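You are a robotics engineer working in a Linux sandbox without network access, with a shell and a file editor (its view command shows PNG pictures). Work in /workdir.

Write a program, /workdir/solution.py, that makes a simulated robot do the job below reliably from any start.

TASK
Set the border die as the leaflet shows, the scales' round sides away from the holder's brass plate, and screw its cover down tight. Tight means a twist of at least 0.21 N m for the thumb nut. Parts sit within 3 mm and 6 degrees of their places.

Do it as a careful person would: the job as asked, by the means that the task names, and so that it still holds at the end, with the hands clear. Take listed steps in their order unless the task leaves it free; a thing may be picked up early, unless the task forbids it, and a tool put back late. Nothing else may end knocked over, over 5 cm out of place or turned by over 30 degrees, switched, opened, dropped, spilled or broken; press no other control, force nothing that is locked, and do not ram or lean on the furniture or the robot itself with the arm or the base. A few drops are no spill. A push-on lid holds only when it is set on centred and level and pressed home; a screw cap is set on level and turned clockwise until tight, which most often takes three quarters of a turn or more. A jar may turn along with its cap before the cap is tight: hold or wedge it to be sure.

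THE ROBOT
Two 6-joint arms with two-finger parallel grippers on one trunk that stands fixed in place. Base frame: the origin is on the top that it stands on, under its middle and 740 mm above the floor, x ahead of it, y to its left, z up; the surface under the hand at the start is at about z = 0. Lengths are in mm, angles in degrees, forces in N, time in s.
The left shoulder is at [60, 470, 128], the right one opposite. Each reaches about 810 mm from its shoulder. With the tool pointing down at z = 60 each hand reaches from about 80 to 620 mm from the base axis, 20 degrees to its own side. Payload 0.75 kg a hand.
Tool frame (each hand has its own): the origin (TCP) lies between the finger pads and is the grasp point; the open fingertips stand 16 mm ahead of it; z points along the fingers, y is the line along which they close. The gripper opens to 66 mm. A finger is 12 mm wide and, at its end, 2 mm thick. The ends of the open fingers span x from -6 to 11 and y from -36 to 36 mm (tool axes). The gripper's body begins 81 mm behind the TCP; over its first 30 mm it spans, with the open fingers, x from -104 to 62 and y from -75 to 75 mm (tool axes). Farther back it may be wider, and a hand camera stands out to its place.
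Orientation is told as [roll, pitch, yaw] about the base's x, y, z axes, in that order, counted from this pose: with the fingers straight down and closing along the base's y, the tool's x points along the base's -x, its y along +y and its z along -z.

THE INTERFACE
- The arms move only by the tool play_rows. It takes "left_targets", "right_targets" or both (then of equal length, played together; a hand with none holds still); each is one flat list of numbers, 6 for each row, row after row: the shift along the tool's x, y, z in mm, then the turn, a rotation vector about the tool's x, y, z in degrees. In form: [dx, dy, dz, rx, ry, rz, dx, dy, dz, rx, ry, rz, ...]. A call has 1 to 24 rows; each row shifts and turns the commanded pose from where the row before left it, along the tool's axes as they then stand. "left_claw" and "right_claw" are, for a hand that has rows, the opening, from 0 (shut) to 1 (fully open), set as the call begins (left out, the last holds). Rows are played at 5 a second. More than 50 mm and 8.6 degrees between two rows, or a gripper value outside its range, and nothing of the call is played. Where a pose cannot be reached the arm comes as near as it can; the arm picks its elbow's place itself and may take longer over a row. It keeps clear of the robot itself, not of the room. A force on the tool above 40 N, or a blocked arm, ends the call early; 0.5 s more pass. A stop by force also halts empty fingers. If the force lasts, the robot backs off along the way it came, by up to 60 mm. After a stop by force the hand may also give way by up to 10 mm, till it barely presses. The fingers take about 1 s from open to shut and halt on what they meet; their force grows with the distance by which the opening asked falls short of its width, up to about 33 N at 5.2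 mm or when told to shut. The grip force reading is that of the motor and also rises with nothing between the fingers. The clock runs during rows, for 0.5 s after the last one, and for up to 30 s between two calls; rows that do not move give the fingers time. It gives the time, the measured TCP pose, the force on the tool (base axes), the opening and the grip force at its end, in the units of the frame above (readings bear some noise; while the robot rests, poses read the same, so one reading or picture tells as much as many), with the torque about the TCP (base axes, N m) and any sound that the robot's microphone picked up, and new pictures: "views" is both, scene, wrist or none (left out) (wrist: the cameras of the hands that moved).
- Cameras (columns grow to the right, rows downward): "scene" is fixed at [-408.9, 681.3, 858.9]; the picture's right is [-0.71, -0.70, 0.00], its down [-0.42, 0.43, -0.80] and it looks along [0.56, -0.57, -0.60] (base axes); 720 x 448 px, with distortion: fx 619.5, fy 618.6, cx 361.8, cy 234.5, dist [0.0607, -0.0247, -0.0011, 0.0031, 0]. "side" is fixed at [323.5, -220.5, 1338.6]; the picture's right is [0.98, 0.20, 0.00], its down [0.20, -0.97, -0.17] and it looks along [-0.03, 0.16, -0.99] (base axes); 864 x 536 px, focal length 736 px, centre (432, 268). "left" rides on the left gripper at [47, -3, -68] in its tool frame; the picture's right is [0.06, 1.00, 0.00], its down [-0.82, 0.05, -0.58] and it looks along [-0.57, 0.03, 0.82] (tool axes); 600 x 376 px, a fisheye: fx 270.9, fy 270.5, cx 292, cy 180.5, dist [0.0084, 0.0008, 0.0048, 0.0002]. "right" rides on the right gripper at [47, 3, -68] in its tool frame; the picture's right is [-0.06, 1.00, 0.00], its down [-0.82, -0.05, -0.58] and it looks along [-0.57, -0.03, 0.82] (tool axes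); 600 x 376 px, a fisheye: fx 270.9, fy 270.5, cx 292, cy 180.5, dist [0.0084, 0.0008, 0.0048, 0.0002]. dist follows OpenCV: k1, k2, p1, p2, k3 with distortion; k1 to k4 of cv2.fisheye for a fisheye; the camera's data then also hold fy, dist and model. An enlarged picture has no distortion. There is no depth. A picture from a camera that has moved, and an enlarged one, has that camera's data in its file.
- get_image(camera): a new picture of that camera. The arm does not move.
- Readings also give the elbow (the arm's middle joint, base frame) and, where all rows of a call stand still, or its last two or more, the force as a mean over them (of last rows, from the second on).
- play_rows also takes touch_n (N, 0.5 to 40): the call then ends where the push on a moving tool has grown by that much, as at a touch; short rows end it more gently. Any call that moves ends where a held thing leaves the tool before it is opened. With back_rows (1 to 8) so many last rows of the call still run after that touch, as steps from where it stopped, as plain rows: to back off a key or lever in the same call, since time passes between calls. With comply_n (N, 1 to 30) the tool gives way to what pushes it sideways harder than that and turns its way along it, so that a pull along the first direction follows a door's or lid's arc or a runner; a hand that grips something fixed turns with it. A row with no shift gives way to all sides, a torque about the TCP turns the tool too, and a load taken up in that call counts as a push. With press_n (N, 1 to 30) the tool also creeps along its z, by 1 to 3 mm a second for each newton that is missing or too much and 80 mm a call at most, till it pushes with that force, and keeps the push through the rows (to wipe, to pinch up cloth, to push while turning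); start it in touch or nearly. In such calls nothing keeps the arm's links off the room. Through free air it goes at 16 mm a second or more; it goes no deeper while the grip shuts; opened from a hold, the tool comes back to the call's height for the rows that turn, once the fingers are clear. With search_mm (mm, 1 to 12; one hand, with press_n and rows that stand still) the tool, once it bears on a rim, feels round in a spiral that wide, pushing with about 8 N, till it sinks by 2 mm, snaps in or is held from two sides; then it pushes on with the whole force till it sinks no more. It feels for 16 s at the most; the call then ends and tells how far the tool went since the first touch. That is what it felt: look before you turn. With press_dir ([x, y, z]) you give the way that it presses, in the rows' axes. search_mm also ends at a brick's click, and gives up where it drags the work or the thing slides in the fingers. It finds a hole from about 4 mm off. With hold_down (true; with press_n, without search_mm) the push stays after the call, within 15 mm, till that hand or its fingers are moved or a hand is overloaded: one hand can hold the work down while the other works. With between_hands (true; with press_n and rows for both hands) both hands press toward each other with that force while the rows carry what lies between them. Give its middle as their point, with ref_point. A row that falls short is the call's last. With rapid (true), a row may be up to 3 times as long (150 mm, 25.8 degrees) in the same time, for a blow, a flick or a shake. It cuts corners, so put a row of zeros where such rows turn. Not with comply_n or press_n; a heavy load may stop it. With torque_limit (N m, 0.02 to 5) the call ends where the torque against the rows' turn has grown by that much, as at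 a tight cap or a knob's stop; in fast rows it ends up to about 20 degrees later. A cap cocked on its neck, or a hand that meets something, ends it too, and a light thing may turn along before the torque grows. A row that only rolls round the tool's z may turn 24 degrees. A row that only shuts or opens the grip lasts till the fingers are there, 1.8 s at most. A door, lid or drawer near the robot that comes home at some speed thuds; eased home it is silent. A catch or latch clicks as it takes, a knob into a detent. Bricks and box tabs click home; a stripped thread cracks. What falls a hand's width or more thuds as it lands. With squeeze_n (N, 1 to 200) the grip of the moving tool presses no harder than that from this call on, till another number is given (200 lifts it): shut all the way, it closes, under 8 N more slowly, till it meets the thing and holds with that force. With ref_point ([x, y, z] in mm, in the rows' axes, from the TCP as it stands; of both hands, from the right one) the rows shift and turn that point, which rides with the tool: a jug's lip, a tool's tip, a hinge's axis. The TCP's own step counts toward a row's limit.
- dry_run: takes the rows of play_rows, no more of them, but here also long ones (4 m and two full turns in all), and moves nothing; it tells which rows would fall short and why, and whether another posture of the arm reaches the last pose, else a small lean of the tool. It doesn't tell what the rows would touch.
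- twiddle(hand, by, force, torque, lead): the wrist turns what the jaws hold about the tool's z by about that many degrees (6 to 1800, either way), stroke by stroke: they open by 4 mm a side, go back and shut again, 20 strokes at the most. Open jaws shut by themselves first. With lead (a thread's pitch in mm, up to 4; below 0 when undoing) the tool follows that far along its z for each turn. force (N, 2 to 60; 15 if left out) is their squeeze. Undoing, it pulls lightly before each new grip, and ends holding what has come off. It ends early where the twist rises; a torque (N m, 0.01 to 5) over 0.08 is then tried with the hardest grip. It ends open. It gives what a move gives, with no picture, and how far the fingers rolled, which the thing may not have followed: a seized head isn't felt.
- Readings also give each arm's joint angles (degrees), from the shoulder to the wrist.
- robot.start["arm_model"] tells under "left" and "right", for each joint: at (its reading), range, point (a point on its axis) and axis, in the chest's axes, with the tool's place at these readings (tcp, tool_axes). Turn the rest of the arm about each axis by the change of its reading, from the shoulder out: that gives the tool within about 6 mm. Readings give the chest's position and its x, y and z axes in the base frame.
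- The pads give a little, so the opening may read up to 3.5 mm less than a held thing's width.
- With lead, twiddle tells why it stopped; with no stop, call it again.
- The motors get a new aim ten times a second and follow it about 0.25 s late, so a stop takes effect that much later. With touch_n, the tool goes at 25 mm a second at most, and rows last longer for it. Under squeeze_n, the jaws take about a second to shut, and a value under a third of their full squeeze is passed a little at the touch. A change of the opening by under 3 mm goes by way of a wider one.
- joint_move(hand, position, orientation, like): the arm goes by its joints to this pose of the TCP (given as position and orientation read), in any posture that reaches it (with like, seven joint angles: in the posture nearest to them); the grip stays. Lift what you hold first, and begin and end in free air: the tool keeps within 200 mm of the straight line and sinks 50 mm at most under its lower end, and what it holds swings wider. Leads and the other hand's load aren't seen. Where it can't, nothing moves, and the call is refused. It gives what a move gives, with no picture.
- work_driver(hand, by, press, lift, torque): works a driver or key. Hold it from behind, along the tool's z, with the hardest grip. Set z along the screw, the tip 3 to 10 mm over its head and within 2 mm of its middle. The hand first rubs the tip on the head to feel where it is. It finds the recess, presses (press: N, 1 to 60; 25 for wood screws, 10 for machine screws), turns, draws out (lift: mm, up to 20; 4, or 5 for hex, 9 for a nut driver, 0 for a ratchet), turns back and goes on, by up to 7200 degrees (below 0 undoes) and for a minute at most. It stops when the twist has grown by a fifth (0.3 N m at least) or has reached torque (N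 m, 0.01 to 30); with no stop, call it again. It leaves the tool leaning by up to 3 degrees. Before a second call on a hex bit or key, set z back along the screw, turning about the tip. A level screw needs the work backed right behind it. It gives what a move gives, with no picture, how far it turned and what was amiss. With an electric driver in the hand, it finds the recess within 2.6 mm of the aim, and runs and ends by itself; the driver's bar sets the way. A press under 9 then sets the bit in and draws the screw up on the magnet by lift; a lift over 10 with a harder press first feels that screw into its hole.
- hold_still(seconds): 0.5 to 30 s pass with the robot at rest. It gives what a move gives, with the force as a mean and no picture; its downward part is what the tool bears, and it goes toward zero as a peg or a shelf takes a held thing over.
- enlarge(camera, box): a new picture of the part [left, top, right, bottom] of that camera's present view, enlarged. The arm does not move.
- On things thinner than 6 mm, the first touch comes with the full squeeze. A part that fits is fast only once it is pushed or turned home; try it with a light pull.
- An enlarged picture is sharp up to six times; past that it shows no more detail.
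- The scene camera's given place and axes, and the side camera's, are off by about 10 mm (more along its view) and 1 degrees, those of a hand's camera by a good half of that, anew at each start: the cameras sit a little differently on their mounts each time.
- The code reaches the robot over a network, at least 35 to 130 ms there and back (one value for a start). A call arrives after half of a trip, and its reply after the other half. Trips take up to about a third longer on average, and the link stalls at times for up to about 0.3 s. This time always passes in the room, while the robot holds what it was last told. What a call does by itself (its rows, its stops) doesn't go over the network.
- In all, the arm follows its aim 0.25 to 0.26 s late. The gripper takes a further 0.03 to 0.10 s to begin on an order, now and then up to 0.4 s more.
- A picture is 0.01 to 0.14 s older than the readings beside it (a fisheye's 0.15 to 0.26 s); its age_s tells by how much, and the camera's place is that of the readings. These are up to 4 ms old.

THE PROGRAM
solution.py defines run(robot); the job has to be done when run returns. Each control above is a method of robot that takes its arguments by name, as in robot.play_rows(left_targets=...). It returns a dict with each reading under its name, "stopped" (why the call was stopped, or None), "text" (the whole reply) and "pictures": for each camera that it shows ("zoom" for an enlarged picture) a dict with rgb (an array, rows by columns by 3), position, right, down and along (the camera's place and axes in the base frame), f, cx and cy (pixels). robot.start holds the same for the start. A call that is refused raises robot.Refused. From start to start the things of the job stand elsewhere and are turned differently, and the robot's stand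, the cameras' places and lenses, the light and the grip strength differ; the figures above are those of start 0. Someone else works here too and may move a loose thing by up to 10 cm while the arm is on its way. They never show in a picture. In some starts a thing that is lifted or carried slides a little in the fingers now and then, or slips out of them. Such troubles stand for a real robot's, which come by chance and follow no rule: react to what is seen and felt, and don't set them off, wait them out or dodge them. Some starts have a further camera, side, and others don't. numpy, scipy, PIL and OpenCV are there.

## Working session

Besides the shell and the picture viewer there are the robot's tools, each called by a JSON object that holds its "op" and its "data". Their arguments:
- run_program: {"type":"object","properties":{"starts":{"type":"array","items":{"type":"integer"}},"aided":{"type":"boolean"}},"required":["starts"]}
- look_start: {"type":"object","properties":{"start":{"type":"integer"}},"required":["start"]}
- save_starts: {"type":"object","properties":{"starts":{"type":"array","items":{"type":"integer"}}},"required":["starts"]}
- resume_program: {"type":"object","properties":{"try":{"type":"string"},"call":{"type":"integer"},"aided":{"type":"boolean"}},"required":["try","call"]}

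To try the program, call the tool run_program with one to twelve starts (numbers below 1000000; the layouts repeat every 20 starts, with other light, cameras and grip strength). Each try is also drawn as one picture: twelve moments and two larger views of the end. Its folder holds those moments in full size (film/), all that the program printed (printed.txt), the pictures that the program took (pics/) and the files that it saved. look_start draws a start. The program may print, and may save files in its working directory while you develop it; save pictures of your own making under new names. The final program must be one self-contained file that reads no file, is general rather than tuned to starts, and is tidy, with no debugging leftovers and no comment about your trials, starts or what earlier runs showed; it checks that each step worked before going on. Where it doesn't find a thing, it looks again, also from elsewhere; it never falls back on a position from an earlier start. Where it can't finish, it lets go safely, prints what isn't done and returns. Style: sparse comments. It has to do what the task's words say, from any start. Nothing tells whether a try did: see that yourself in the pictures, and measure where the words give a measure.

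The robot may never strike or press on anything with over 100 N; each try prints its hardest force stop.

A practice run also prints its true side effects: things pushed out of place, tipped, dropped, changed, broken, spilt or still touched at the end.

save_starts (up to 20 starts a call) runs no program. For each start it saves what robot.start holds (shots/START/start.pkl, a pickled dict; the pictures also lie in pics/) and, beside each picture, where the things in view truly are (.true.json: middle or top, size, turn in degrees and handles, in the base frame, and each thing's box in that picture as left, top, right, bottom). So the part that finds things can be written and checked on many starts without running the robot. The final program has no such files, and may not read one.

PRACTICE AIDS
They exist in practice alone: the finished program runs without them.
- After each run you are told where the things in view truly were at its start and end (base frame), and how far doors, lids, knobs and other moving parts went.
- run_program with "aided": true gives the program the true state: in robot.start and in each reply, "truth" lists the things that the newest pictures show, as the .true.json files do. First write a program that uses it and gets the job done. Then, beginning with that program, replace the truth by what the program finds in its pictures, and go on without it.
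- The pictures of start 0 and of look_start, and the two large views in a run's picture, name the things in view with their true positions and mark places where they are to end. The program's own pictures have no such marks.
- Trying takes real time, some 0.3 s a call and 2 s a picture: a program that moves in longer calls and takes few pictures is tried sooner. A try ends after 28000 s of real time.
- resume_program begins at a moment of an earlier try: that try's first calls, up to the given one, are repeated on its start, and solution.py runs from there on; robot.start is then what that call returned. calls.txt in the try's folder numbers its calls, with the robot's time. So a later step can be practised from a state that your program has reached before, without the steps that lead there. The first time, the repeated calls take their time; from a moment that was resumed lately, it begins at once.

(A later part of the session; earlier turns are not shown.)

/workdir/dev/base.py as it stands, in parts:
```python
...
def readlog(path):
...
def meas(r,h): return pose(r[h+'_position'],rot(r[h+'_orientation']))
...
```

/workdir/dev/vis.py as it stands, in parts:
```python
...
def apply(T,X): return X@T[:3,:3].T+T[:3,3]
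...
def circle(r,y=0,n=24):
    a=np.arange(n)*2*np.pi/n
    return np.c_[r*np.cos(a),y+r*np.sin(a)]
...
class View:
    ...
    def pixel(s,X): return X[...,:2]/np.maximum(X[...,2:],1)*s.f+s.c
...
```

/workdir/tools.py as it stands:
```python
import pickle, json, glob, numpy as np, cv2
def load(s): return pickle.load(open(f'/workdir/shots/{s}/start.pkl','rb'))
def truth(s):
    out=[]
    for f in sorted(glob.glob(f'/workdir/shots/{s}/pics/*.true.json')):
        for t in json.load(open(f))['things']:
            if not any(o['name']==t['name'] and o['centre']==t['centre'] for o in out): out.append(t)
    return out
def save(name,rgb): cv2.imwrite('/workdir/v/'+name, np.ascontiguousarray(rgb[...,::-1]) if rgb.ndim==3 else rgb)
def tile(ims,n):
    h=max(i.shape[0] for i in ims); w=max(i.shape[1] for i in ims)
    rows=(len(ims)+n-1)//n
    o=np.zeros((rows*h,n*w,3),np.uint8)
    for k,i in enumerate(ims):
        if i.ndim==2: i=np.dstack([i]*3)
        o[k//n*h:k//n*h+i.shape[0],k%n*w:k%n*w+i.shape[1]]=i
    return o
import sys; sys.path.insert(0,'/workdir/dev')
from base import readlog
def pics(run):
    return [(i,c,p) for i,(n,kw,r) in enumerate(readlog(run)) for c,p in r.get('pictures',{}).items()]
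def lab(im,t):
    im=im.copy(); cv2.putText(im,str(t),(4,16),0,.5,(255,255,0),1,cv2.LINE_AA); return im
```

{"op": "run_program", "data": {"starts": [4]}}

```text
start 4: the program ran to its end; ended at 240 s after 92 calls; force stops 0; side effects: none; picture: runs/005_start4/film.png
truly, at the start (base frame, mm): red scale die middle [211.0, -77.0, 35.0], turned 126.0 degrees; blue ring die middle [351.0, 136.0, 35.0], turned -7.0 degrees; green star die middle [436.0, -185.0, 35.0], turned 121.0 degrees; yellow diamond die middle [214.0, 217.0, 35.0], turned 103.0 degrees; blue ring die middle [328.0, -188.0, 35.0], turned 164.0 degrees; red scale die middle [241.0, 171.0, 35.0], turned 68.0 degrees; slotted cover middle [402.0, 30.0, 25.0], turned -90.0 degrees; thumb nut middle [355.0, 210.0, 25.0], turned -145.0 degrees; thumb nut middle [454.0, -258.0, 13.0], turned 102.0 degrees; die holder middle [294.0, 30.0, 42.0], turned -90.0 degrees; cream work board middle [320.0, 30.0, 10.0], turned -90.0 degrees; tumbler middle [306.0, -413.0, 29.0], turned -90.0 degrees; tumbler middle [306.0, -332.0, 29.0], turned -90.0 degrees; border die leaflet middle [575.0, 73.0, 133.0], turned -93.0 degrees; tumbler middle [306.0, -494.0, 29.0], turned -90.0 degrees; tumbler middle [225.0, -413.0, 29.0], turned -90.0 degrees
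truly, at the end (base frame, mm): red scale die middle [211.0, -77.0, 35.0], turned 126.0 degrees; blue ring die middle [351.0, 136.0, 35.0], turned -7.0 degrees; green star die middle [436.0, -185.0, 35.0], turned 121.0 degrees; yellow diamond die middle [214.0, 217.0, 35.0], turned 103.0 degrees; blue ring die middle [328.0, -188.0, 35.0], turned 164.0 degrees; red scale die middle [241.0, 171.0, 35.0], turned 68.0 degrees; slotted cover middle [402.0, 30.0, 25.0], turned -90.0 degrees; thumb nut middle [355.0, 210.0, 25.0], turned -145.0 degrees; thumb nut middle [454.0, -258.0, 13.0], turned 102.0 degrees; die holder middle [294.0, 30.0, 42.0], turned -90.0 degrees; cream work board middle [320.0, 30.0, 10.0], turned -90.0 degrees; border die leaflet middle [575.0, 73.0, 133.0], turned -93.0 degrees; unfinished tray middle [375.0, 525.0, 21.0], turned -150.0 degrees; tumbler middle [306.0, -332.0, 29.0], turned -90.0 degrees; tumbler middle [225.0, -332.0, 29.0], turned -90.0 degrees
at 70 [ 3.1 -0.9 -2.6  0.4 -0.   0. ]
jm [ 0.9  1.3 -7.5  0.7  0.4  0.1] 5.5
zero [ 0.8  1.3 -7.8  0.7  0.4  0.1]
zero [ 0.7  1.4 -7.9  0.7  0.4  0.1]
zero [ 0.6  1.5 -8.   0.8  0.4  0.1]
zero [ 0.7  1.9 -8.2  0.8  0.4  0.1]
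hold [ 0.6  2.  -8.4  0.8  0.5  0.1]
hold [ 0.5  2.1 -8.5  0.8  0.5  0.1]
hold [ 0.4  2.2 -8.6  0.8  0.5  0.1]
none mean [ -0.89   2.55 -10.95   1.06   0.65   0.09] sd [2.2  1.76 3.08 0.31 0.18 0.03] q [-0.08  0.87  0.78  0.02 -0.41  0.01] [0.27 0.55 0.43 0.03 0.11 0.26]
p2x10 mean [ -2.64   1.54 -12.85   1.39   0.9   -0.09] sd [0.52 0.62 0.33 0.11 0.11 0.1 ] q [ 0.15  1.25  0.54  0.08 -0.14  0.04] [0.07 0.08 0.14 0.06 0.17 0.12]
p4x12 mean [ -1.95   2.09 -11.33   1.28   0.81   0.07] sd [0.59 0.76 0.81 0.17 0.11 0.09] q [ 0.05  1.06  0.56  0.06 -0.1   0.11] [0.06 0.12 0.12 0.07 0.15 0.12]
p4x22 mean [ -2.12   2.35 -10.69   1.37   0.88   0.07] sd [0.75 0.63 1.01 0.15 0.1  0.09] q [0.05 1.04 0.45 0.06 0.13 0.11] [0.09 0.13 0.08 0.06 0.14 0.1 ]
at -10 [ -0.4    5.   -11.5    1.4    0.7    0.01]
jm [  0.     4.1  -10.7    1.4    0.7    0.01] 116.7
zero [  0.     4.   -10.7    1.4    0.7    0.01]
zero [ -0.1    4.   -10.7    1.4    0.7    0.01]
zero [ -0.1    3.9  -10.7    1.4    0.7    0.01]
zero [ -0.1    3.9  -10.7    1.4    0.7    0.01]
hold [ -0.1    3.8  -10.7    1.4    0.7    0.01]
hold [ -0.2    3.7  -10.7    1.3    0.7    0.01]
hold [ -0.2    3.6  -10.7    1.3    0.7    0.01]
none mean [  0.25   2.85 -12.84   1.45   0.75   0.07] sd [1.87 1.31 4.44 0.37 0.18 0.07] q [-0.17  1.1   0.49  0.03  0.03 -0.1 ] [0.2  0.57 0.48 0.03 0.13 0.2 ]
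p2x10 mean [ -2.07   2.77 -15.37   1.66   0.79  -0.06] sd [0.74 1.18 1.36 0.23 0.09 0.1 ] q [ 0.08  1.13  0.93 -0.03 -0.23  0.02] [0.08 0.21 0.4  0.08 0.2  0.06]
p4x12 mean [ -1.34   2.24 -14.36   1.51   0.73   0.15] sd [0.81 1.2  2.03 0.21 0.14 0.05] q [ 0.03  1.16  0.69 -0.01 -0.17  0.17] [0.06 0.26 0.52 0.09 0.23 0.08]
p4x22 mean [ -1.44   2.85 -15.66   1.79   0.98   0.05] sd [0.62 1.08 2.2  0.19 0.11 0.07] q [-0.03  1.36  0.59  0.09  0.09  0.02] [0.1  0.31 0.36 0.06 0.17 0.15]
[ 2.4  -0.9  -3.6  -1.16 -0.44 -0.7 ]
```

```bash
cd /workdir; cat > t9.py <<'E'
from parfit import *
L=readlog('runs/005_start4');ims=[]
for i,(n,kw,r) in enumerate(L):
    if 'left_position' in r:T=meas(r,'left')
    if n=='enlarge':
        v=View(r['pictures']['zoom']);im=(255*(v.rgb/255.)**.6).astype(np.uint8);C=inv(v.read)@T
        side=abs(C[2,1])>abs(C[2,0])
        for z in range(0,-201,-50):
            for x in range(-100,101,50):
                u=v.pixel(apply(C,np.array([x,0,z] if side else [0,x,z],float)));cv2.circle(im,tuple(int(a) for a in u),2,(0,255,0) if x>=0 else (255,0,0),-1)
        ims.append(im)
save('a.png',tile(ims,2))
E
python3 t9.py
```

```text
(no output)
```

View /workdir/v/a.png

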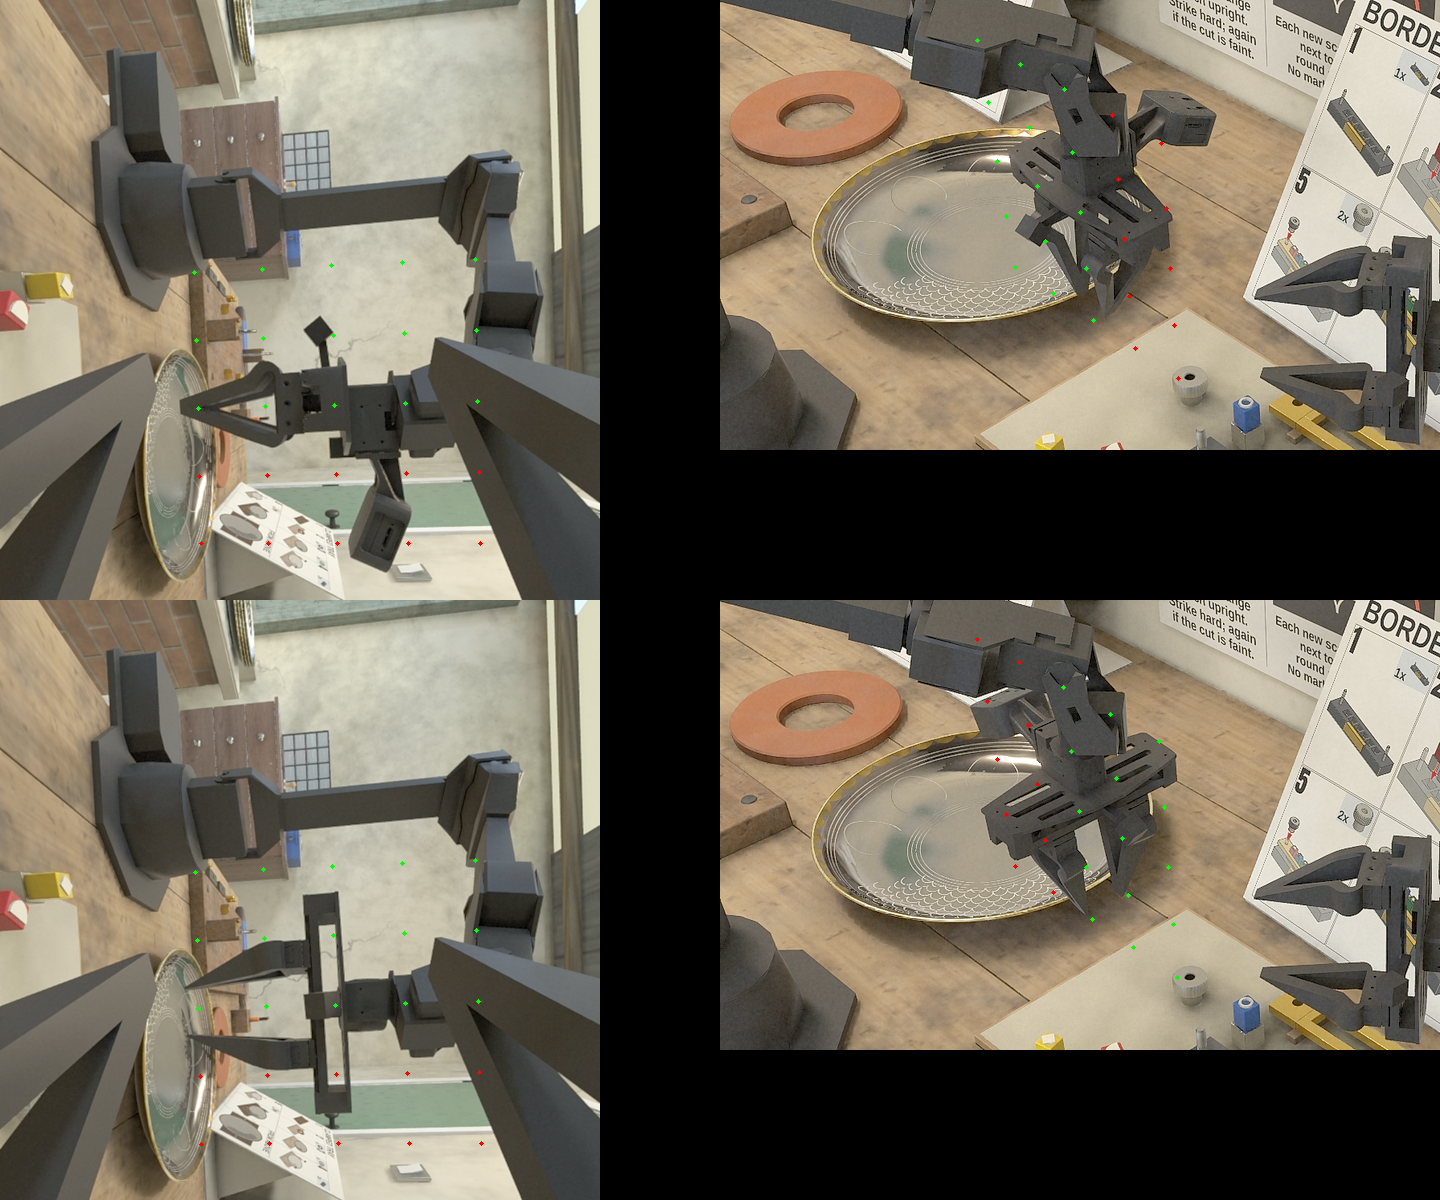

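```bash
mkdir -p /workdir/src; cd /workdir/src; cat > p1.py <<'E'
"""Sets the border die: six dies into the holder, the cover over them, both thumb nuts tight.

All measuring is done with the hand cameras, by fitting edge models of the parts to enlarged
pictures. Views of the holder calibrate each arm. Lengths are in mm, angles in radians, and
poses are 4 x 4 matrices.
"""
from functools import cached_property

import cv2
import numpy as np
from numpy.linalg import inv, norm
from scipy.spatial.transform import Rotation

DEG = np.pi / 180
EX, EY, EZ = np.eye(3)
DOWN = np.diag([-1.0, 1.0, -1.0])

# The holder's frame: origin on the board under its middle, x away from the brass plate.
ORDER = ("red", "blue", "green", "yellow", "blue", "red")
POCKETS = (65.0, 39.0, 13.0, -13.0, -39.0, -65.0)
STUDS = (98.0, -98.0)
BOARD_TOP = 12.0
RIM, POCKET_FLOOR, STUD_TOP = 22.3, 8.0, 59.0
SHOULDER, DIE_TOP = 23.0, 46.0
COVER_TOP, NUT_TOP = 9.0, 26.0

# Parts of a hand camera's picture to enlarge.
WIDE, MIDDLE, NEAR, WHOLE = (100, 0, 500, 150), (150, 0, 450, 188), (180, 0, 420, 190), (140, 60, 460, 340)


# ---------------------------------------------------------------- poses

def pose(p=(0, 0, 0), R=np.eye(3)):
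    T = np.eye(4)
    T[:3, :3], T[:3, 3] = R, p
    return T


def rot(v):
    return cv2.Rodrigues(np.asarray(v, float))[0]


def rotvec(R):
    return Rotation.from_matrix(R).as_rotvec()


def shift(x=0.0, y=0.0, z=0.0):
    return pose((x, y, z))


def turn(v):
    return pose(R=rot(v))


def twist(d):
    return pose(d[:3], rot(d[3:]))


def untwist(T):
    return np.r_[T[:3, 3], rotvec(T[:3, :3])]


def apply(T, X):
    return np.asarray(X, float) @ T[:3, :3].T + T[:3, 3]


def unit(v):
    return v / (norm(v, axis=-1, keepdims=True) + 1e-12)


def squared(R):
    U, _, V = np.linalg.svd(R)
    return U @ V


def tilt(T):
    return np.arccos(np.clip(T[2, 2], -1, 1))


def heading(T):
    return np.arctan2(T[1, 0] - T[0, 1], T[0, 0] + T[1, 1])


def spread(mm, deg):
    """Weights of a prior on a pose, from its standard deviations."""
    return np.diag(1 / np.r_[np.ones(3) * mm, np.ones(3) * deg * DEG] ** 2)


# ---------------------------------------------------------------- shapes

def rect(x0, x1, y0, y1):
    return np.array([[x0, y0], [x1, y0], [x1, y1], [x0, y1]], float)


def square(w, y=0.0):
    return rect(-w / 2, w / 2, y - w / 2, y + w / 2)


def circle(r, y=0.0, n=24):
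    a = np.arange(n) * 2 * np.pi / n
    return np.c_[r * np.cos(a), y + r * np.sin(a)]


def corners(poly, *heights):
    return np.array([[x, y, z] for z in heights for x, y in poly])


def solid(poly, z0, z1):
    """The planes (normal, offset) of a prism."""
    d = unit(np.roll(poly, -1, 0) - poly)
    n = np.c_[d[:, 1], -d[:, 0]]
    return np.r_[np.c_[n, np.zeros(len(n)), (n * poly).sum(1)], [[0, 0, 1, z1], [0, 0, -1, -z0]]]


def hidden(solids, eye, X, grow):
    out = np.zeros(len(X), bool)
    for planes in solids:
        d = (X - eye) @ planes[:, :3].T
        t = (planes[:, 3] + grow - planes[:, :3] @ eye) / np.where(abs(d) < 1e-9, 1e-9, d)
        out |= np.where(d < 0, t, 0).max(1).clip(0) < np.where(d >= 0, t, 1).min(1).clip(None, 1)
    return out


class Shape:
    """Convex solids, and samples of their edges: point, tangent, two face normals, weight, outline only."""

    def __init__(self, step):
        self.step, self.rows, self.solids, self.points = step, [], [], np.zeros((0, 3))

    def edge(self, a, b, n1=EZ, n2=EZ, weight=1.0, outline=False):
        a, b = np.array(a, float), np.array(b, float)
        n = max(1, round(norm(b - a) / self.step))
        for t in (np.arange(n) + 0.5) / n:
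            self.rows.append(np.r_[a + t * (b - a), unit(b - a), n1, n2, weight, outline])

    def rim(self, poly, z, weight=1.0, facing=EZ):
        for a, b in zip(poly, np.roll(poly, -1, 0)):
            self.edge([*a, z], [*b, z], facing, facing, weight)
        return self

    def prism(self, poly, z0, z1, top=1.0, side=1.0, foot=1.0):
        planes = solid(poly, z0, z1)
        normals = planes[:-2, :3]
        for a, b, n, m in zip(poly, np.roll(poly, -1, 0), normals, np.roll(normals, 1, 0)):
            if top:
                self.edge([*a, z1], [*b, z1], n, EZ, top)
            if foot:
                self.edge([*a, z0], [*b, z0], n, -EZ, foot)
            if side:
                self.edge([*a, z0], [*a, z1], n, m, side, len(poly) > 8)
        self.solids.append(planes)
        self.points = np.r_[self.points, corners(poly, z0, z1)]
        return self

    @cached_property
    def table(self):
        return np.array(self.rows)


def holder_shape():
    s = Shape(4).prism(rect(-23.95, 23.95, -116, 116), 0, RIM, foot=0.4)
    s.prism(rect(-25.3, -15, -40, 40), 1, 23.1, foot=0, side=0)
    for y in POCKETS:
        s.rim(square(20.86, y), RIM)
    for y in STUDS:
        s.prism(circle(3.9, y, 16), RIM, STUD_TOP - 1.2, top=0.15, foot=0)
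    return s


def cover_shape():
    s = Shape(4).prism(rect(-18.85, 18.85, -114, 114), 0.2, 8.8, foot=0.6)
    s.rim(rect(-8.7, 8.7, -74.3, 74.3), 8.8)
    for y in STUDS:
        s.rim(circle(4.8, y, 12), 8.8)
    return s


HEAD = corners(square(15.4), SHOULDER, 44.7)
FOOT = corners(square(19.5), 0.3, 22.7)
ARC = np.linspace(0, np.pi, 11)
EMBLEMS = {"red": np.c_[6.75 * np.cos(ARC), 11.1 * np.sin(ARC) - 5.3][:, ::-1] * [1, -1],
           "blue": circle(6.2, 0, 16), "yellow": circle(6.9, 0, 4), "green": circle(5.0, 0, 8)}


def die_shape(kind):
    """The scale's round side is along x."""
    s = Shape(2).prism(square(19.5), 0.3, 22.7, 0.5, 0.5, 0.5).prism(square(15.4), 22.7, 44.7)
    if kind != "green":
        s.prism(EMBLEMS[kind], 44.7, DIE_TOP, side=0, foot=0.4)
    if kind == "blue":
        s.rim(circle(3.75, 0, 10), DIE_TOP)
    return s


def nut_shape():
    s = Shape(2).prism(circle(14.6), 14, 25.6).prism(circle(9.5), 0.3, 14, top=0)
    return s.rim(circle(4.4, 0, 14), 25.6, 1.5).rim(circle(4.4, 0, 14), 0.3, 1.5, -EZ)


def finger_outline(width, side):
    """What the hand's camera sees of one finger, from its root round the tip and back."""
    points = np.array([[-25.7, 6.6, -50], [-1.6, 0, 16.1], [8.4, 0, 16], [8.4, 1.6, 16], [12.6, 11.2, -5.3],
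                       [19.5, 26, -40]])
    return (points + [0, width / 2 - 0.13, 0]) * [1, side, 1]


def finger_shape(width):
    s = Shape(1.5)
    for side in (-1, 1):
        points = finger_outline(width, side)[:5]
        points[0] += 0.3 * (points[1] - points[0])
        for a, b in zip(points, points[1:]):
            s.edge(a, b, -EZ, -EZ)
    return s


HOLDER = holder_shape()
SHAPES = {kind: die_shape(kind) for kind in EMBLEMS} | {"nut": nut_shape(), "cover": cover_shape()}
E
cat > p2.py <<'E'


# ---------------------------------------------------------------- pictures

class View:
    """A pinhole picture. `pose` is the camera's; fits work on poses of parts in the camera's frame."""

    def __init__(self, rgb, f, centre, camera, free=None):
        self.rgb, self.f, self.centre, self.pose = rgb, f, np.array(centre, float), camera
        self.free = np.ones(rgb.shape[:2], np.uint8) if free is None else free

    @cached_property
    def tone(self):
        return cv2.GaussianBlur(np.log(self.rgb.astype(np.float32) + 25), (0, 0), 0.8)

    @cached_property
    def grain(self):
        """Each pixel's edge direction, doubled, with a length that saturates for a clear edge."""
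        gx, gy = cv2.Sobel(self.tone, -1, 1, 0) / 8, cv2.Sobel(self.tone, -1, 0, 1) / 8
        xx, yy, xy = (gx * gx).sum(2), (gy * gy).sum(2), (gx * gy).sum(2)
        field = np.dstack([xx - yy, 2 * xy]) * (self.free / (xx + yy + 0.05 ** 2))[..., None]
        return cv2.GaussianBlur(field.astype(np.float32), (0, 0), 1.0)

    def pixel(self, X):
        return X[..., :2] / np.maximum(X[..., 2:], 1) * self.f + self.centre

    def project(self, X):
        return self.pixel(apply(inv(self.pose), X))

    def ray(self, u):
        d = (np.asarray(u, float) - self.centre) / self.f
        return unit(np.concatenate([d, np.ones(d.shape[:-1] + (1,))], -1) @ self.pose[:3, :3].T)

    def on_plane(self, u, z):
        d = self.ray(u)
        return self.pose[:3, 3] + d * (z - self.pose[2, 3]) / np.minimum(d[..., 2:], -0.05)

    def shows(self, u, margin=3):
        h, w = self.free.shape
        x, y = np.clip(u, 0, [w - 1, h - 1]).astype(int).T
        return (u > margin).all(-1) & (u < [w - 1 - margin, h - 1 - margin]).all(-1) & (self.free[y, x] > 0)

    def mask_fingers(self, mount, width):
        for side in (-1, 1):
            points = finger_outline(width, side)
            points = np.r_[points, [points[-1] + [0, 150 * side, 0], points[0] + [0, 150 * side, 0]]]
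            outline = np.round(self.pixel(apply(inv(mount), points))).astype(np.int32)
            cv2.fillPoly(self.free, [outline], 0)
            cv2.polylines(self.free, [outline], True, 0, 9)

    def from_above(self, z, scale, half):
        """The picture as a camera at the same place, looking straight down, would take it."""
        camera = pose(self.pose[:3, 3], DOWN)
        f, n = scale * (camera[2, 3] - z), int(2 * half * scale)
        K = np.array([[self.f, 0, self.centre[0]], [0, self.f, self.centre[1]], [0, 0, 1]])
        H = K @ self.pose[:3, :3].T @ DOWN @ inv([[f, 0, n / 2], [0, f, n / 2], [0, 0, 1]])
        rgb = cv2.GaussianBlur(self.rgb, (0, 0), max(0.3, 0.5 * self.f / f))
        rgb = cv2.warpPerspective(rgb, H, (n, n), flags=cv2.INTER_LINEAR | cv2.WARP_INVERSE_MAP)
        free = cv2.warpPerspective(self.free, H, (n, n), flags=cv2.INTER_NEAREST | cv2.WARP_INVERSE_MAP)
        free[np.tensordot(H[2, 1::-1], np.indices((n, n)), 1) + H[2, 2] < 0.1] = 0
        return View(rgb, f, (n / 2, n / 2), camera, cv2.erode(free, np.ones((7, 7))))

    def samples(self, shape, T, others=()):
        t, eye = shape.table, inv(T)[:3, 3]
        first, second = (((eye - t[:, :3]) * t[:, k:k + 3]).sum(1) > 0 for k in (6, 9))
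        t = t[np.where(t[:, 13] > 0, first != second, first | second)]
        X = apply(T, t[:, :3])
        t = t[(X[:, 2] > 20) & self.shows(self.pixel(X))]
        t = t[~hidden(shape.solids, eye, t[:, :3], -0.15)]
        for other, place in others:
            t = t[~hidden(other.solids, inv(place)[:3, 3], apply(inv(place) @ T, t[:, :3]), 0.8)]
        return t

    def lines(self, t, T):
        X = apply(T, t[:, :3])
        u = self.pixel(X)
        d = unit(self.pixel(X + 0.1 * t[:, 3:6] @ T[:3, :3].T) - u)
        return X, u, d, np.c_[-d[:, 1], d[:, 0]]

    def scores(self, shape, T, span, others=()):
        """How well the shape's edges agree with the picture, for shifts of up to `span` pixels."""
        t = self.samples(shape, T, others)
        if len(t) < 10:
            return np.zeros((2 * span + 1, 2 * span + 1), np.float32)
        _, u, _, n = self.lines(t, T)
        u = np.round(u).astype(int)
        low, size = u.min(0), np.ptp(u, axis=0) + 1
        pattern = np.zeros((size[1], size[0], 2), np.float32)
        doubled = np.c_[n[:, 0] ** 2 - n[:, 1] ** 2, 2 * n[:, 0] * n[:, 1]]
        np.add.at(pattern, tuple((u - low).T[::-1]), doubled * t[:, 12:13] / t[:, 12].sum())
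        move = np.array([[1, 0, span - low[0]], [0, 1, span - low[1]]], float)
        field = cv2.warpAffine(self.grain, move, tuple(size + 2 * span), flags=cv2.INTER_NEAREST)
        return cv2.matchTemplate(field, pattern, cv2.TM_CCORR)

    def slide(self, shape, T, span, others=()):
        """The best score within `span` pixels, and the pose shifted there."""
        scores = self.scores(shape, T, span, others)
        at = np.array(np.unravel_index(scores.argmax(), scores.shape))[::-1] - span
        depth = apply(T, shape.table[:, :3].mean(0))[2]
        return float(scores.max()), shift(*(at * depth / self.f)) @ T

    def match(self, t, T, reach):
        """For each sample, the offset to the nearest clear edge across it and that edge's strength."""
        X, u, d, n = self.lines(t, T)
        k = np.arange(-int(2.5 * reach) - 3, int(2.5 * reach) + 4.0)
        profile = sum(cv2.remap(self.tone, ((u + j * d)[:, None] + k[:, None] * n[:, None]).astype(np.float32),
                                None, cv2.INTER_LINEAR, borderMode=cv2.BORDER_REPLICATE) for j in (-2, 0, 2)) / 3
        g, k = norm(profile[:, 2:] - profile[:, :-2], axis=2), k[2:-2]
        a, b, c = g[:, :-2], g[:, 1:-1], g[:, 2:]
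        strength = b ** 2 / (b ** 2 + 0.08 ** 2) * ((b >= a) & (b >= c))
        i = (strength * (1 + 0.25 * np.minimum(b, 1)) * np.exp(-0.5 * (k / (1.5 * reach)) ** 2)).argmax(1)
        a, b, c, strength = (v[np.arange(len(i)), i] for v in (a, b, c, strength))
        return X, n, k[i] + np.clip(0.5 * (a - c) / np.minimum(a - 2 * b + c, -1e-6), -0.5, 0.5), strength

    def fit(self, shape, T, prior, reaches=(6, 4, 3, 2, 1.5, 1, 1), others=(), expected=None):
        """Returns the fitted pose, the share of edges that were found, and the fit's own weights."""
        expected = T if expected is None else expected
        quality, H = 0.0, np.zeros((6, 6))
        for reach in reaches:
            t = self.samples(shape, T, others)
            if len(t) < 12:
                return T, 0.0, np.zeros((6, 6))
            X, n, off, strength = self.match(t, T, reach)
            G = np.c_[n, -(n * X[:, :2]).sum(1) / X[:, 2]] * (self.f / X[:, 2:]) @ T[:3, :3]
            J = np.c_[G, np.cross(t[:, :3], G)]
            w = t[:, 12] * strength / (1 + (off / (0.7 * reach)) ** 2) / (4 * reach)
            H = (J.T * w) @ J
            T = T @ twist(np.linalg.solve(H + prior, J.T @ (w * off) + prior @ untwist(inv(T) @ expected)))
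            quality = (t[:, 12] * strength * (abs(off) < 1.5)).sum() / t[:, 12].sum()
        return T, quality, H

    def colour(self, X):
        """The median colour at points given in the camera's frame."""
        u = self.pixel(X)
        x, y = np.round(u[self.shows(u, 1)]).astype(int).T
        return np.median(self.rgb[y, x], axis=0) + 1 if len(x) else np.ones(3)


def search_flat(view, shape, z, top, headings):
    """Poses (best first) at which a long level part may lie on height z."""
    above = view.from_above(z + top, 0.6, 330)
    under = inv(above.pose) @ shift(*above.pose[:2, 3], z)
    blank = View(above.rgb, above.f, above.centre, above.pose)
    blank.grain = above.grain
    found = sorted((blank.slide(shape, under @ turn(a * EZ), 170) for a in headings), key=lambda s: -s[0])
    return [above.pose @ T for _, T in found[:3]]
E
cat > p3.py <<'E'


# ---------------------------------------------------------------- arms

class Trouble(Exception):
    """A step did not work; the caller may try it anew."""


class Arm:
    """One arm. Joint angles here are true ones: the readings plus the calibrated offsets."""

    JOINTS = [0, 1, 3, 4, 5, 6]
    PLAY = np.array([0.35, 1.0, 0.8, 0.2, 0.35, 0.4]) * DEG  # how far friction holds a joint off its aim
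    RAISE = np.array([0, -1, 0, 0, 1, 0])

    def __init__(self, robot, name):
        self.robot, self.name, self.side = robot, name, 1 if name == "left" else -1
        start = robot.start
        model, chest = start["arm_model"][name], np.array(start["chest position"], float)
        self.zero, self.limits = (np.array(model[key])[self.JOINTS] * DEG for key in ("at", "range"))
        self.pivots = np.array(model["point"])[self.JOINTS] + chest
        self.axes = unit(np.array(model["axis"])[self.JOINTS])
        self.tool = pose(model["tcp"] + chest, squared(np.transpose(model["tool_axes"])))
        self.offset, self.read, self.sag = np.zeros(6), self.zero, np.zeros(6)
        self.note(start)
        self.aim = self.read
        self.given_mount = inv(self.fk(self.read)) @ self.camera_of(start["pictures"][name])
        self.mount = self.finger_mount = self.given_mount

    @staticmethod
    def camera_of(picture):
        return pose(picture["position"], squared(np.transpose([picture[k] for k in ("right", "down", "along")])))

    def chain(self, q):
        R, t, axes, pivots = np.eye(3), np.zeros(3), [], []
        for axis, pivot, angle in zip(self.axes, self.pivots, q - self.zero):
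            axes.append(R @ axis)
            pivots.append(R @ pivot + t)
            R = R @ rot(axis * angle)
            t = pivots[-1] - R @ pivot
        return pose(t, R) @ self.tool, np.array(axes), np.array(pivots)

    def fk(self, q):
        return self.chain(q)[0]

    def solve(self, T, q):
        for _ in range(25):
            now, axes, pivots = self.chain(q)
            error = np.r_[T[:3, 3] - now[:3, 3], 200 * rotvec(T[:3, :3] @ now[:3, :3].T)]
            if abs(error).max() < 0.01:
                return q
            J = np.c_[np.cross(axes, now[:3, 3] - pivots), 200 * axes]
            step = np.linalg.solve(J @ J.T + 10 * np.eye(6), J @ error)
            q = q + step / max(1, abs(step).max() / 0.5)
        return None

    def ik(self, T):
        """Joint angles for a pose, or None where it lies too near the arm's limits."""
        wrist = apply(T, [0, 0, -200]) - self.pivots[1]
        if norm(wrist) > 599:
            return None
        q = np.array([np.arctan2(-self.side * wrist[1], wrist[0]), 0.5, 1.1, 0, 1.5, 0])
        q[5] = rotvec(self.fk(q)[:3, :3].T @ T[:3, :3]) @ self.tool[:3, :3].T @ self.axes[5]
        q = self.solve(T, q)
        if q is None:
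            return None
        q = (q + np.pi) % (2 * np.pi) - np.pi
        read = q - self.offset
        inside = (read > self.limits[:, 0] + 4 * DEG).all() and (read < self.limits[:, 1] - 4 * DEG).all()
        return q if inside and read[2] > 16 * DEG and read[4] > 12 * DEG else None

    def note(self, reply):
        self.reply = reply
        angles = Rotation.from_euler("xyz", reply[self.name + "_orientation"], degrees=True)
        guess = np.array(reply[self.name + "_joint angles"])[self.JOINTS] * DEG
        q = self.solve(pose(reply[self.name + "_position"], angles.as_matrix() @ DOWN), guess)
        self.read = guess if q is None else q
        self.width = reply[self.name + "_width"]
        return reply

    @property
    def q(self):
        return self.read + self.offset

    @property
    def pose(self):
        return self.fk(self.q)

    def play(self, aims, claw=None, **options):
        """Plays the rows that take the commanded joints through `aims`; returns why it stopped, if it did."""
        for first in range(0, len(aims), 24):
            poses = [self.fk(q) for q in [self.aim, *aims[first:first + 24]]]
            rows = [untwist(inv(a) @ b) / [1, 1, 1, DEG, DEG, DEG] for a, b in zip(poses, poses[1:])]
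            call = {self.name + "_targets": np.round(rows, 5).ravel().tolist(), **options}
            if claw is not None:
                call[self.name + "_claw"] = float(np.clip(claw / 66, 0, 1))
            self.note(self.robot.play_rows(**call))
            self.aim = aims[first:first + 24][-1]
            if self.reply["stopped"]:
                self.aim = self.read - self.sag
                return self.reply["stopped"]
        return None

    def steps(self, path, mm):
        """Commanded joints, a row apart, along true joint angles."""
        aims = [self.aim]
        for q in path:
            start, goal = aims[-1], q - self.offset - self.sag
            poses = [self.fk(start + (goal - start) * k / 6) for k in range(7)]
            d = np.array([untwist(inv(a) @ b) for a, b in zip(poses, poses[1:])])
            n = int(6 * max(norm(d[:, :3], axis=1).max() / mm, norm(d[:, 3:], axis=1).max() / (7.5 * DEG))) + 1
            aims += [start + (goal - start) * (k + 1) / n for k in range(n)]
        return aims[1:]

    def follow(self, path, mm=35, **options):
        aims = self.steps(path, mm)
        return self.play(aims + [aims[-1]] * 2, **options)

    def shake(self, n=10):
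        """A fading wiggle of the aim, which leaves each joint in the middle of its friction."""
        return [self.aim + self.PLAY * 1.5 * (1 - k / (n + 1)) * (-1) ** k for k in range(n)] + [self.aim]

    def picture(self, box, masked=True):
        picture = self.robot.enlarge(camera=self.name, box=list(box))["pictures"]["zoom"]
        read = self.solve(self.camera_of(picture) @ inv(self.given_mount), self.read)
        self.read = self.read if read is None else read
        view = View(picture["rgb"], picture["f"], (picture["cx"] - 0.5, picture["cy"] - 0.5), self.pose @ self.mount)
        view.arm, view.read = self, self.read
        if masked:
            view.mask_fingers(self.mount, self.width)
        return view


def calibrate(arms, sightings, holder):
    """Fits the arms' joint offsets and camera mounts, and the holder's place, to sightings of the holder."""
    size = 12 * len(arms) + 4
    each = np.r_[np.array([1.2, 1.5, 1.5, 2.5, 2.0, 2.0]) * DEG, [0.5] * 3, [0.25 * DEG] * 3]
    prior = 1 / np.r_[np.tile(each, len(arms)), 300, 300, 0.7, 3] ** 2
    for round_ in range(4):
        now = np.concatenate([np.r_[a.offset, untwist(a.mount @ inv(a.finger_mount))] for a in arms]
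                             + [[0, 0, holder[2, 3] - BOARD_TOP, 0]])
        H, g = np.diag(prior), -prior * now
        for arm, read, seen, weights in sightings:
            tool, axes, pivots = arm.chain(read + arm.offset)
            place = tool @ arm.mount @ seen
            error = untwist(inv(place) @ holder)
            axes, pivots = np.r_[axes, tool[:3, :3].T], np.r_[pivots, [tool[:3, 3]] * 3]
            turns = np.c_[np.cross(axes, place[:3, 3] - pivots), axes]
            J, k = np.zeros((size, 6)), 12 * arms.index(arm)
            J[k:k + 6], J[k + 6:k + 9, :3], J[k + 9:k + 12] = turns[:6], tool[:3, :3].T, turns[6:]
            J[-4:-1, :3], J[-1, 5] = -np.eye(3), -1
            J = (J.reshape(size, 2, 3) @ place[:3, :3]).reshape(size, 6)
            W = inv(inv(weights / 4 + spread(30, 10)) + inv(spread(0.6, 0.15)))
            if round_ > 1:
                W /= 1 + error @ W @ error / 25
            H, g = H + J @ W @ J.T, g + J @ W @ error
        step = np.linalg.solve(H, g)
        for arm, d in zip(arms, step[:-4].reshape(-1, 12)):
            arm.offset, arm.mount = arm.offset + d[:6], twist(d[6:]) @ arm.mount
        holder = shift(*step[-4:-1]) @ holder @ turn(step[-1] * EZ)
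    return holder
E
cat > p4.py <<'E'


# ---------------------------------------------------------------- the job

class Job:
    def __init__(self, robot):
        self.robot = robot
        self.arms = [Arm(robot, "left"), Arm(robot, "right")]
        self.holder, self.sightings = None, []

    def park(self, arm):
        arm.follow([arm.ik(pose([300, 420 * arm.side, 270], DOWN))], claw=66)

    def vantage(self, arm, point, distance, yaw, lean=(0, 0)):
        """Joint angles from which the camera sees a point just above the fingertips."""
        best = None
        outward = unit((point - arm.pivots[1]) * [1, 1, 0])
        for extra in (0, 8, 16, 24, 32):
            for spin in (0, 20, -20, 45, -45, 90, -90, 180):
                R = rot(np.cross(outward, EZ) * extra * DEG) @ rot([*lean, 0]) @ rot((yaw + spin * DEG) * EZ) @ DOWN
                cost = extra + abs(spin) / 2
                if best is None or cost < best[0]:
                    q = arm.ik(pose(point - R @ (arm.mount[:3, 3] + [-0.03 * distance, 0, distance]), R))
                    if q is not None:
                        best = cost, q
        return best and best[1]

    def find_mount(self, arm):
        """Where the camera really sits, from its view of the open fingers."""
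        view, fingers = arm.picture(WHOLE, masked=False), finger_shape(arm.width)
        given = inv(arm.given_mount)
        tries = sorted((view.slide(fingers, shift(z=z) @ given, 70) for z in range(-18, 19, 2)), key=lambda s: -s[0])
        fits = [view.fit(fingers, T, spread(8, 0.6), expected=given) for _, T in tries[:3]]
        T, quality, _ = max(fits, key=lambda f: f[1])
        log("mount", arm.name, quality, untwist(inv(given @ arm.given_mount @ T) @ arm.given_mount @ T), inv(T)[:3, 3], rotvec((inv(T) @ given)[:3, :3]) / DEG)
        if quality > 0.7:
            arm.mount = arm.finger_mount = inv(T)
        return quality > 0.7

    def sight(self, view, T, weights):
        self.sightings.append((view.arm, view.read, T, weights))
        self.holder = calibrate(self.arms, self.sightings, self.holder)

    def find_holder(self, view):
        fits = []
        for place in search_flat(view, HOLDER, BOARD_TOP, RIM, np.arange(0, 360, 3) * DEG):
            for flip in (0, np.pi):
                T = inv(view.pose) @ place @ turn(flip * EZ)
                T, quality, weights = view.fit(HOLDER, T, spread(20, 5), (8, 6, 6, 4, 3, 2, 1.5, 1, 1))
                plate, plain = (view.colour(apply(T, corners(rect(x - 2, x + 2, -25, 25), RIM))) for x in (-20, 20))
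                if plate[0] / plate[2] > 1.15 * plain[0] / plain[2]:
                    fits.append((quality, T, weights))
        quality, T, weights = max(fits, key=lambda f: f[0], default=(0, None, None))
        log("holder", quality)
        if quality < 0.5:
            return False
        if self.holder is None:
            self.holder = pose((view.pose @ T)[:3, 3], rot(heading(view.pose @ T) * EZ))
        self.sight(view, T, weights)
        return True

    def track_holder(self, view, span=30):
        _, T = view.slide(HOLDER, inv(view.pose) @ self.holder, span)
        T, quality, weights = view.fit(HOLDER, T, spread(10, 3))
        log("track", round(quality, 2), untwist(inv(self.holder) @ view.pose @ T) / [1, 1, 1, DEG, DEG, DEG])
        if quality > 0.5:
            self.sight(view, T, weights)
        return quality > 0.5

    def calibrate_arm(self, arm):
        mounted = found = False
        for x, y in ((300, 70), (320, 0), (240, 140), (380, 180), (220, 0), (300, 260)):
            arm.follow([self.vantage(arm, np.array([x, y * arm.side, 30]), 250, 0)], claw=66)
            mounted = mounted or self.find_mount(arm)
            found = mounted and self.find_holder(arm.picture(WIDE))
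            if found:
                break
        if not found:
            raise Trouble("the holder was not found")
        for y, distance, yaw, lean in ((20, 200, 25, (0, 0)), (30, 160, -50, (0, 14)), (40, 150, -10, (-16, -12)),
                                       (10, 190, 60, (10, -18)), (30, 150, 95, (0, 0))):
            point = apply(self.holder, [0, y * arm.side, RIM])
            q = self.vantage(arm, point, distance, yaw * DEG, np.array(lean) * [arm.side, 1] * DEG)
            if q is not None:
                arm.follow([q])
                view = arm.picture(WIDE if distance < 170 else MIDDLE)
                if not self.track_holder(view):
                    self.find_holder(view)
E
cat > ../dev/hook.py <<'E'


import pickle as _pickle, time as _time
np.set_printoptions(precision=2, suppress=True, linewidth=200)
_LOG = []
def log(*a):
    if not _LOG: _LOG.append(open('log.txt', 'w'))
    print(*[round(float(x), 2) if isinstance(x, (float, np.floating)) else x for x in a], file=_LOG[0], flush=True)
class Log:
    def __init__(s, robot):
        s.r = robot; s.start = robot.start; s.Refused = robot.Refused; s.f = open('log.pkl', 'wb'); s.n = 0; s.put('start', {}, robot.start)
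    def put(s, n, kw, r):
        r = dict(r)
        if 'pictures' in r: r['pictures'] = {c: {k: (v if k != 'rgb' else cv2.imencode('.png', v, [cv2.IMWRITE_PNG_COMPRESSION, 1])[1]) for k, v in p.items()} for c, p in r['pictures'].items()}
        _pickle.dump((n, kw, r), s.f); s.f.flush()
    def __getattr__(s, n):
        def f(**kw):
            r = getattr(s.r, n)(**kw); s.n += 1; s.put(n, kw, r)
            if n == 'enlarge': log('  [pic %d]' % s.n)
            if r.get('stopped'): log('  [%d stopped: %s]' % (s.n, r['stopped']))
            return r
        return f
def keep(name, obj):
    with open(name + '.pkl', 'ab') as f: _pickle.dump(obj, f)
def vdump(v): return (cv2.imencode('.png', v.rgb)[1], v.f, v.centre, v.pose, np.packbits(v.free), v.arm.name, v.read, v.arm.mount, v.arm.width)
def vload(d):
    rgb = cv2.imdecode(d[0], 1); v = View(rgb, d[1], d[2], d[3], np.unpackbits(d[4])[:rgb.shape[0] * rgb.shape[1]].reshape(rgb.shape[:2])); v.hand, v.read, v.mount, v.width = d[5:]; return v
E
cat > ../build.sh <<'E'
#!/bin/bash
# build.sh [experiment file]: joins the parts into solution.py
cd /workdir; cat src/p?.py dev/hook.py > dev/sol.py; cat dev/sol.py $1 > solution.py; python3 -m py_compile solution.py
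E
chmod +x ../build.sh
cat > ../dev/x1.py <<'E'
def run(robot):
    robot=Log(robot); job=Job(robot)
    for a in job.arms: job.park(a)
    tr={}
    for a in job.arms:
        job.calibrate_arm(a); log(a.offset/DEG,job.holder[:3,3],heading(job.holder)/DEG)
        for x,y in ((95,75),(-80,75),(-80,240),(110,240)):
            q=job.vantage(a,apply(job.holder,[x,y*a.side,20]),270,0); a.follow([q]); v=a.picture(WIDE); keep('survey',vdump(v))
        job.park(a)
    keep('holder',job.holder); log('cpu',_time.process_time())
E
cd ..; ./build.sh dev/x1.py
```

```text
(no output)
```

{"op": "run_program", "data": {"starts": [5,2]}}

```text
start 5: the program ran to its end; ended at 72 s after 48 calls; force stops 0; side effects: none; picture: runs/006_start5/film.png
truly, at the start (base frame, mm): red scale die middle [376.0, -266.0, 23.0], turned 64.0 degrees; blue ring die middle [156.0, -103.0, 10.0], turned 0.0 degrees; green star die middle [162.0, 11.0, 23.0], turned 97.0 degrees; yellow diamond die middle [180.0, 166.0, 23.0], turned -50.0 degrees; blue ring die middle [283.0, -280.0, 23.0], turned -134.0 degrees; red scale die middle [222.0, 110.0, 35.0], turned -132.0 degrees; slotted cover middle [402.0, 30.0, 25.0], turned -90.0 degrees; thumb nut middle [416.0, 252.0, 25.0], turned 178.0 degrees; thumb nut middle [263.0, -147.0, 25.0], turned 30.0 degrees; die holder middle [294.0, 30.0, 42.0], turned -90.0 degrees; cream work board middle [320.0, 30.0, 10.0], turned -90.0 degrees; border die leaflet middle [572.0, 32.0, 133.0], turned -95.0 degrees; tumbler middle [306.0, -332.0, 29.0], turned -90.0 degrees; tumbler middle [225.0, -332.0, 29.0], turned -90.0 degrees; tumbler middle [306.0, -413.0, 29.0], turned -90.0 degrees; tumbler middle [225.0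, -413.0, 29.0], turned -90.0 degrees
truly, at the end (base frame, mm): red scale die middle [376.0, -266.0, 23.0], turned 64.0 degrees; blue ring die middle [156.0, -103.0, 10.0], turned 0.0 degrees; green star die middle [162.0, 11.0, 23.0], turned 97.0 degrees; yellow diamond die middle [180.0, 166.0, 23.0], turned -50.0 degrees; blue ring die middle [283.0, -280.0, 23.0], turned -134.0 degrees; red scale die middle [222.0, 110.0, 35.0], turned -132.0 degrees; slotted cover middle [402.0, 30.0, 25.0], turned -90.0 degrees; thumb nut middle [416.0, 252.0, 25.0], turned 178.0 degrees; thumb nut middle [263.0, -147.0, 25.0], turned 30.0 degrees; tumbler middle [306.0, -413.0, 29.0], turned -90.0 degrees; tumbler middle [306.0, -494.0, 29.0], turned -90.0 degrees; tumbler middle [225.0, -413.0, 29.0], turned -90.0 degrees; tumbler middle [306.0, -332.0, 29.0], turned -90.0 degrees; tumbler middle [225.0, -494.0, 29.0], turned -90.0 degrees; tumbler middle [225.0, -332.0, 29.0], turned -90.0 degrees; unfinished tray middle [375.0, 525.0, 21.0], turned -150.0 degrees

start 2: the program ran to its end; ended at 68 s after 46 calls; force stops 0; side effects: none; picture: runs/006_start2/film.png
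truly, at the start (base frame, mm): red scale die middle [183.0, 46.0, 23.0], turned -75.0 degrees; blue ring die middle [156.0, -149.0, 10.0], turned -108.0 degrees; green star die middle [314.0, -374.0, 23.0], turned -146.0 degrees; yellow diamond die middle [214.0, 126.0, 35.0], turned 70.0 degrees; blue ring die middle [295.0, -290.0, 35.0], turned -44.0 degrees; red scale die middle [439.0, 107.0, 35.0], turned 71.0 degrees; slotted cover middle [402.0, -70.0, 25.0], turned -90.0 degrees; thumb nut middle [323.0, 104.0, 25.0], turned 125.0 degrees; thumb nut middle [186.0, -296.0, 14.0], turned 7.0 degrees; unfinished tray middle [375.0, 425.0, 21.0], turned -150.0 degrees; tumbler middle [306.0, -432.0, 29.0], turned -90.0 degrees; tumbler middle [225.0, -432.0, 29.0], turned -90.0 degrees; tumbler middle [306.0, -513.0, 29.0], turned -90.0 degrees; tumbler middle [225.0, -513.0, 29.0], turned -90.0 degrees; die holder middle [294.0, -70.0, 42.0], turned -90.0 degrees; cream work board middle [320.0, -70.0, 10.0], turned -90.0 degrees
truly, at the end (base frame, mm): red scale die middle [183.0, 46.0, 23.0], turned -75.0 degrees; blue ring die middle [156.0, -149.0, 10.0], turned -108.0 degrees; green star die middle [314.0, -374.0, 23.0], turned -146.0 degrees; yellow diamond die middle [214.0, 126.0, 35.0], turned 70.0 degrees; blue ring die middle [295.0, -290.0, 35.0], turned -44.0 degrees; red scale die middle [439.0, 107.0, 35.0], turned 71.0 degrees; slotted cover middle [402.0, -70.0, 25.0], turned -90.0 degrees; thumb nut middle [323.0, 104.0, 25.0], turned 125.0 degrees; thumb nut middle [186.0, -296.0, 14.0], turned 7.0 degrees; tumbler middle [306.0, -432.0, 29.0], turned -90.0 degrees; tumbler middle [225.0, -432.0, 29.0], turned -90.0 degrees; tumbler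 middle [306.0, -513.0, 29.0], turned -90.0 degrees; unfinished tray middle [375.0, 425.0, 21.0], turned -150.0 degrees; tumbler middle [225.0, -513.0, 29.0], turned -90.0 degrees; tumbler middle [306.0, -594.0, 29.0], turned -90.0 degrees; tumbler middle [225.0, -594.0, 29.0], turned -90.0 degrees
```

```bash
cd /workdir; for r in runs/006*; do echo $r; grep -v pic $r/log.txt; done
```

```text
runs/006_start2
mount left 0.97 [ 40.09  -1.62 -71.13  -0.49  -0.46   1.46] [ 40.89  -8.63 -61.47] [ 0.28  0.09 -0.26]
holder 0.91
track 0.95 [-3.67  1.59  1.23  0.38  0.92  0.01]
track 0.93 [-1.1  -0.64  0.32  0.05  0.53  0.05]
track 0.94 [ 0.47 -0.43  0.51  0.03  0.18  0.13]
track 0.94 [-0.46  0.76 -0.13 -0.14  0.34 -0.13]
track 0.85 [-0.04  0.96  0.34 -0.18  0.02  0.14]
[-0.    0.13 -0.05 -2.61 -0.68 -2.44] [303.52 -64.98  12.06] 0.69
mount right 0.99 [ 43.    -4.47 -71.93  -0.45  -0.52   1.57] [ 48.01  -1.82 -69.91] [0.56 0.48 0.67]
holder 0.9
track 0.93 [-0.34  0.04 -0.07  0.4   0.04 -0.03]
track 0.92 [ 0.8   0.19 -0.29  0.11 -0.72  0.15]
track 0.92 [ 0.76  0.47  0.28  0.09 -0.22 -0.07]
track 0.93 [ 0.13  0.1   0.13  0.3   0.13 -0.03]
track 0.88 [-0.6  -0.49  0.05  0.19  0.26  0.03]
[ 0.05 -0.09  0.19  0.1  -0.31  1.69] [294.7  -69.5   11.88] -0.15
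cpu 5.92
runs/006_start5
mount left 0.99 [ 49.82 -11.48 -70.79  -0.47  -0.46   1.47] [ 52.29  -4.74 -68.56] [-0.25  0.61  0.19]
holder 0.92
track 0.93 [-1.04  0.25  0.07  0.16 -0.67 -0.04]
track 0.9 [ 0.41 -0.2  -0.18 -0.45 -0.4   0.05]
track 0.96 [-0.28 -0.33 -0.42  0.3  -0.43 -0.01]
track 0.95 [ 0.82 -0.33  0.69 -0.15  0.25 -0.06]
track 0.9 [ 0.53 -0.21  0.36 -0.03  0.56  0.  ]
[ 0.   -0.03  0.13  2.67  1.27  0.94] [283.96  24.26  11.94] -1.0
mount right 0.99 [ 38.94   7.97 -68.68  -0.47  -0.51   1.57] [ 37.8   -1.97 -59.03] [ 0.39 -0.06 -0.25]
holder 0
holder 0.95
track 0.94 [-0.38  0.39  0.04 -0.16  0.16  0.03]
track 0.93 [ 0.61 -0.06 -0.48  0.34 -0.51  0.03]
track 0.94 [-0.87 -0.62  0.31 -0.04 -0.05  0.05]
track 0.94 [-0.29  0.59  0.18 -0.11  0.22 -0.11]
track 0.92 [-0.6   0.44  0.37  0.01  0.32  0.07]
[ 0.29  0.09  0.34 -1.19  0.4   0.14] [291.83  28.3   11.95] 0.07
cpu 7.56
```

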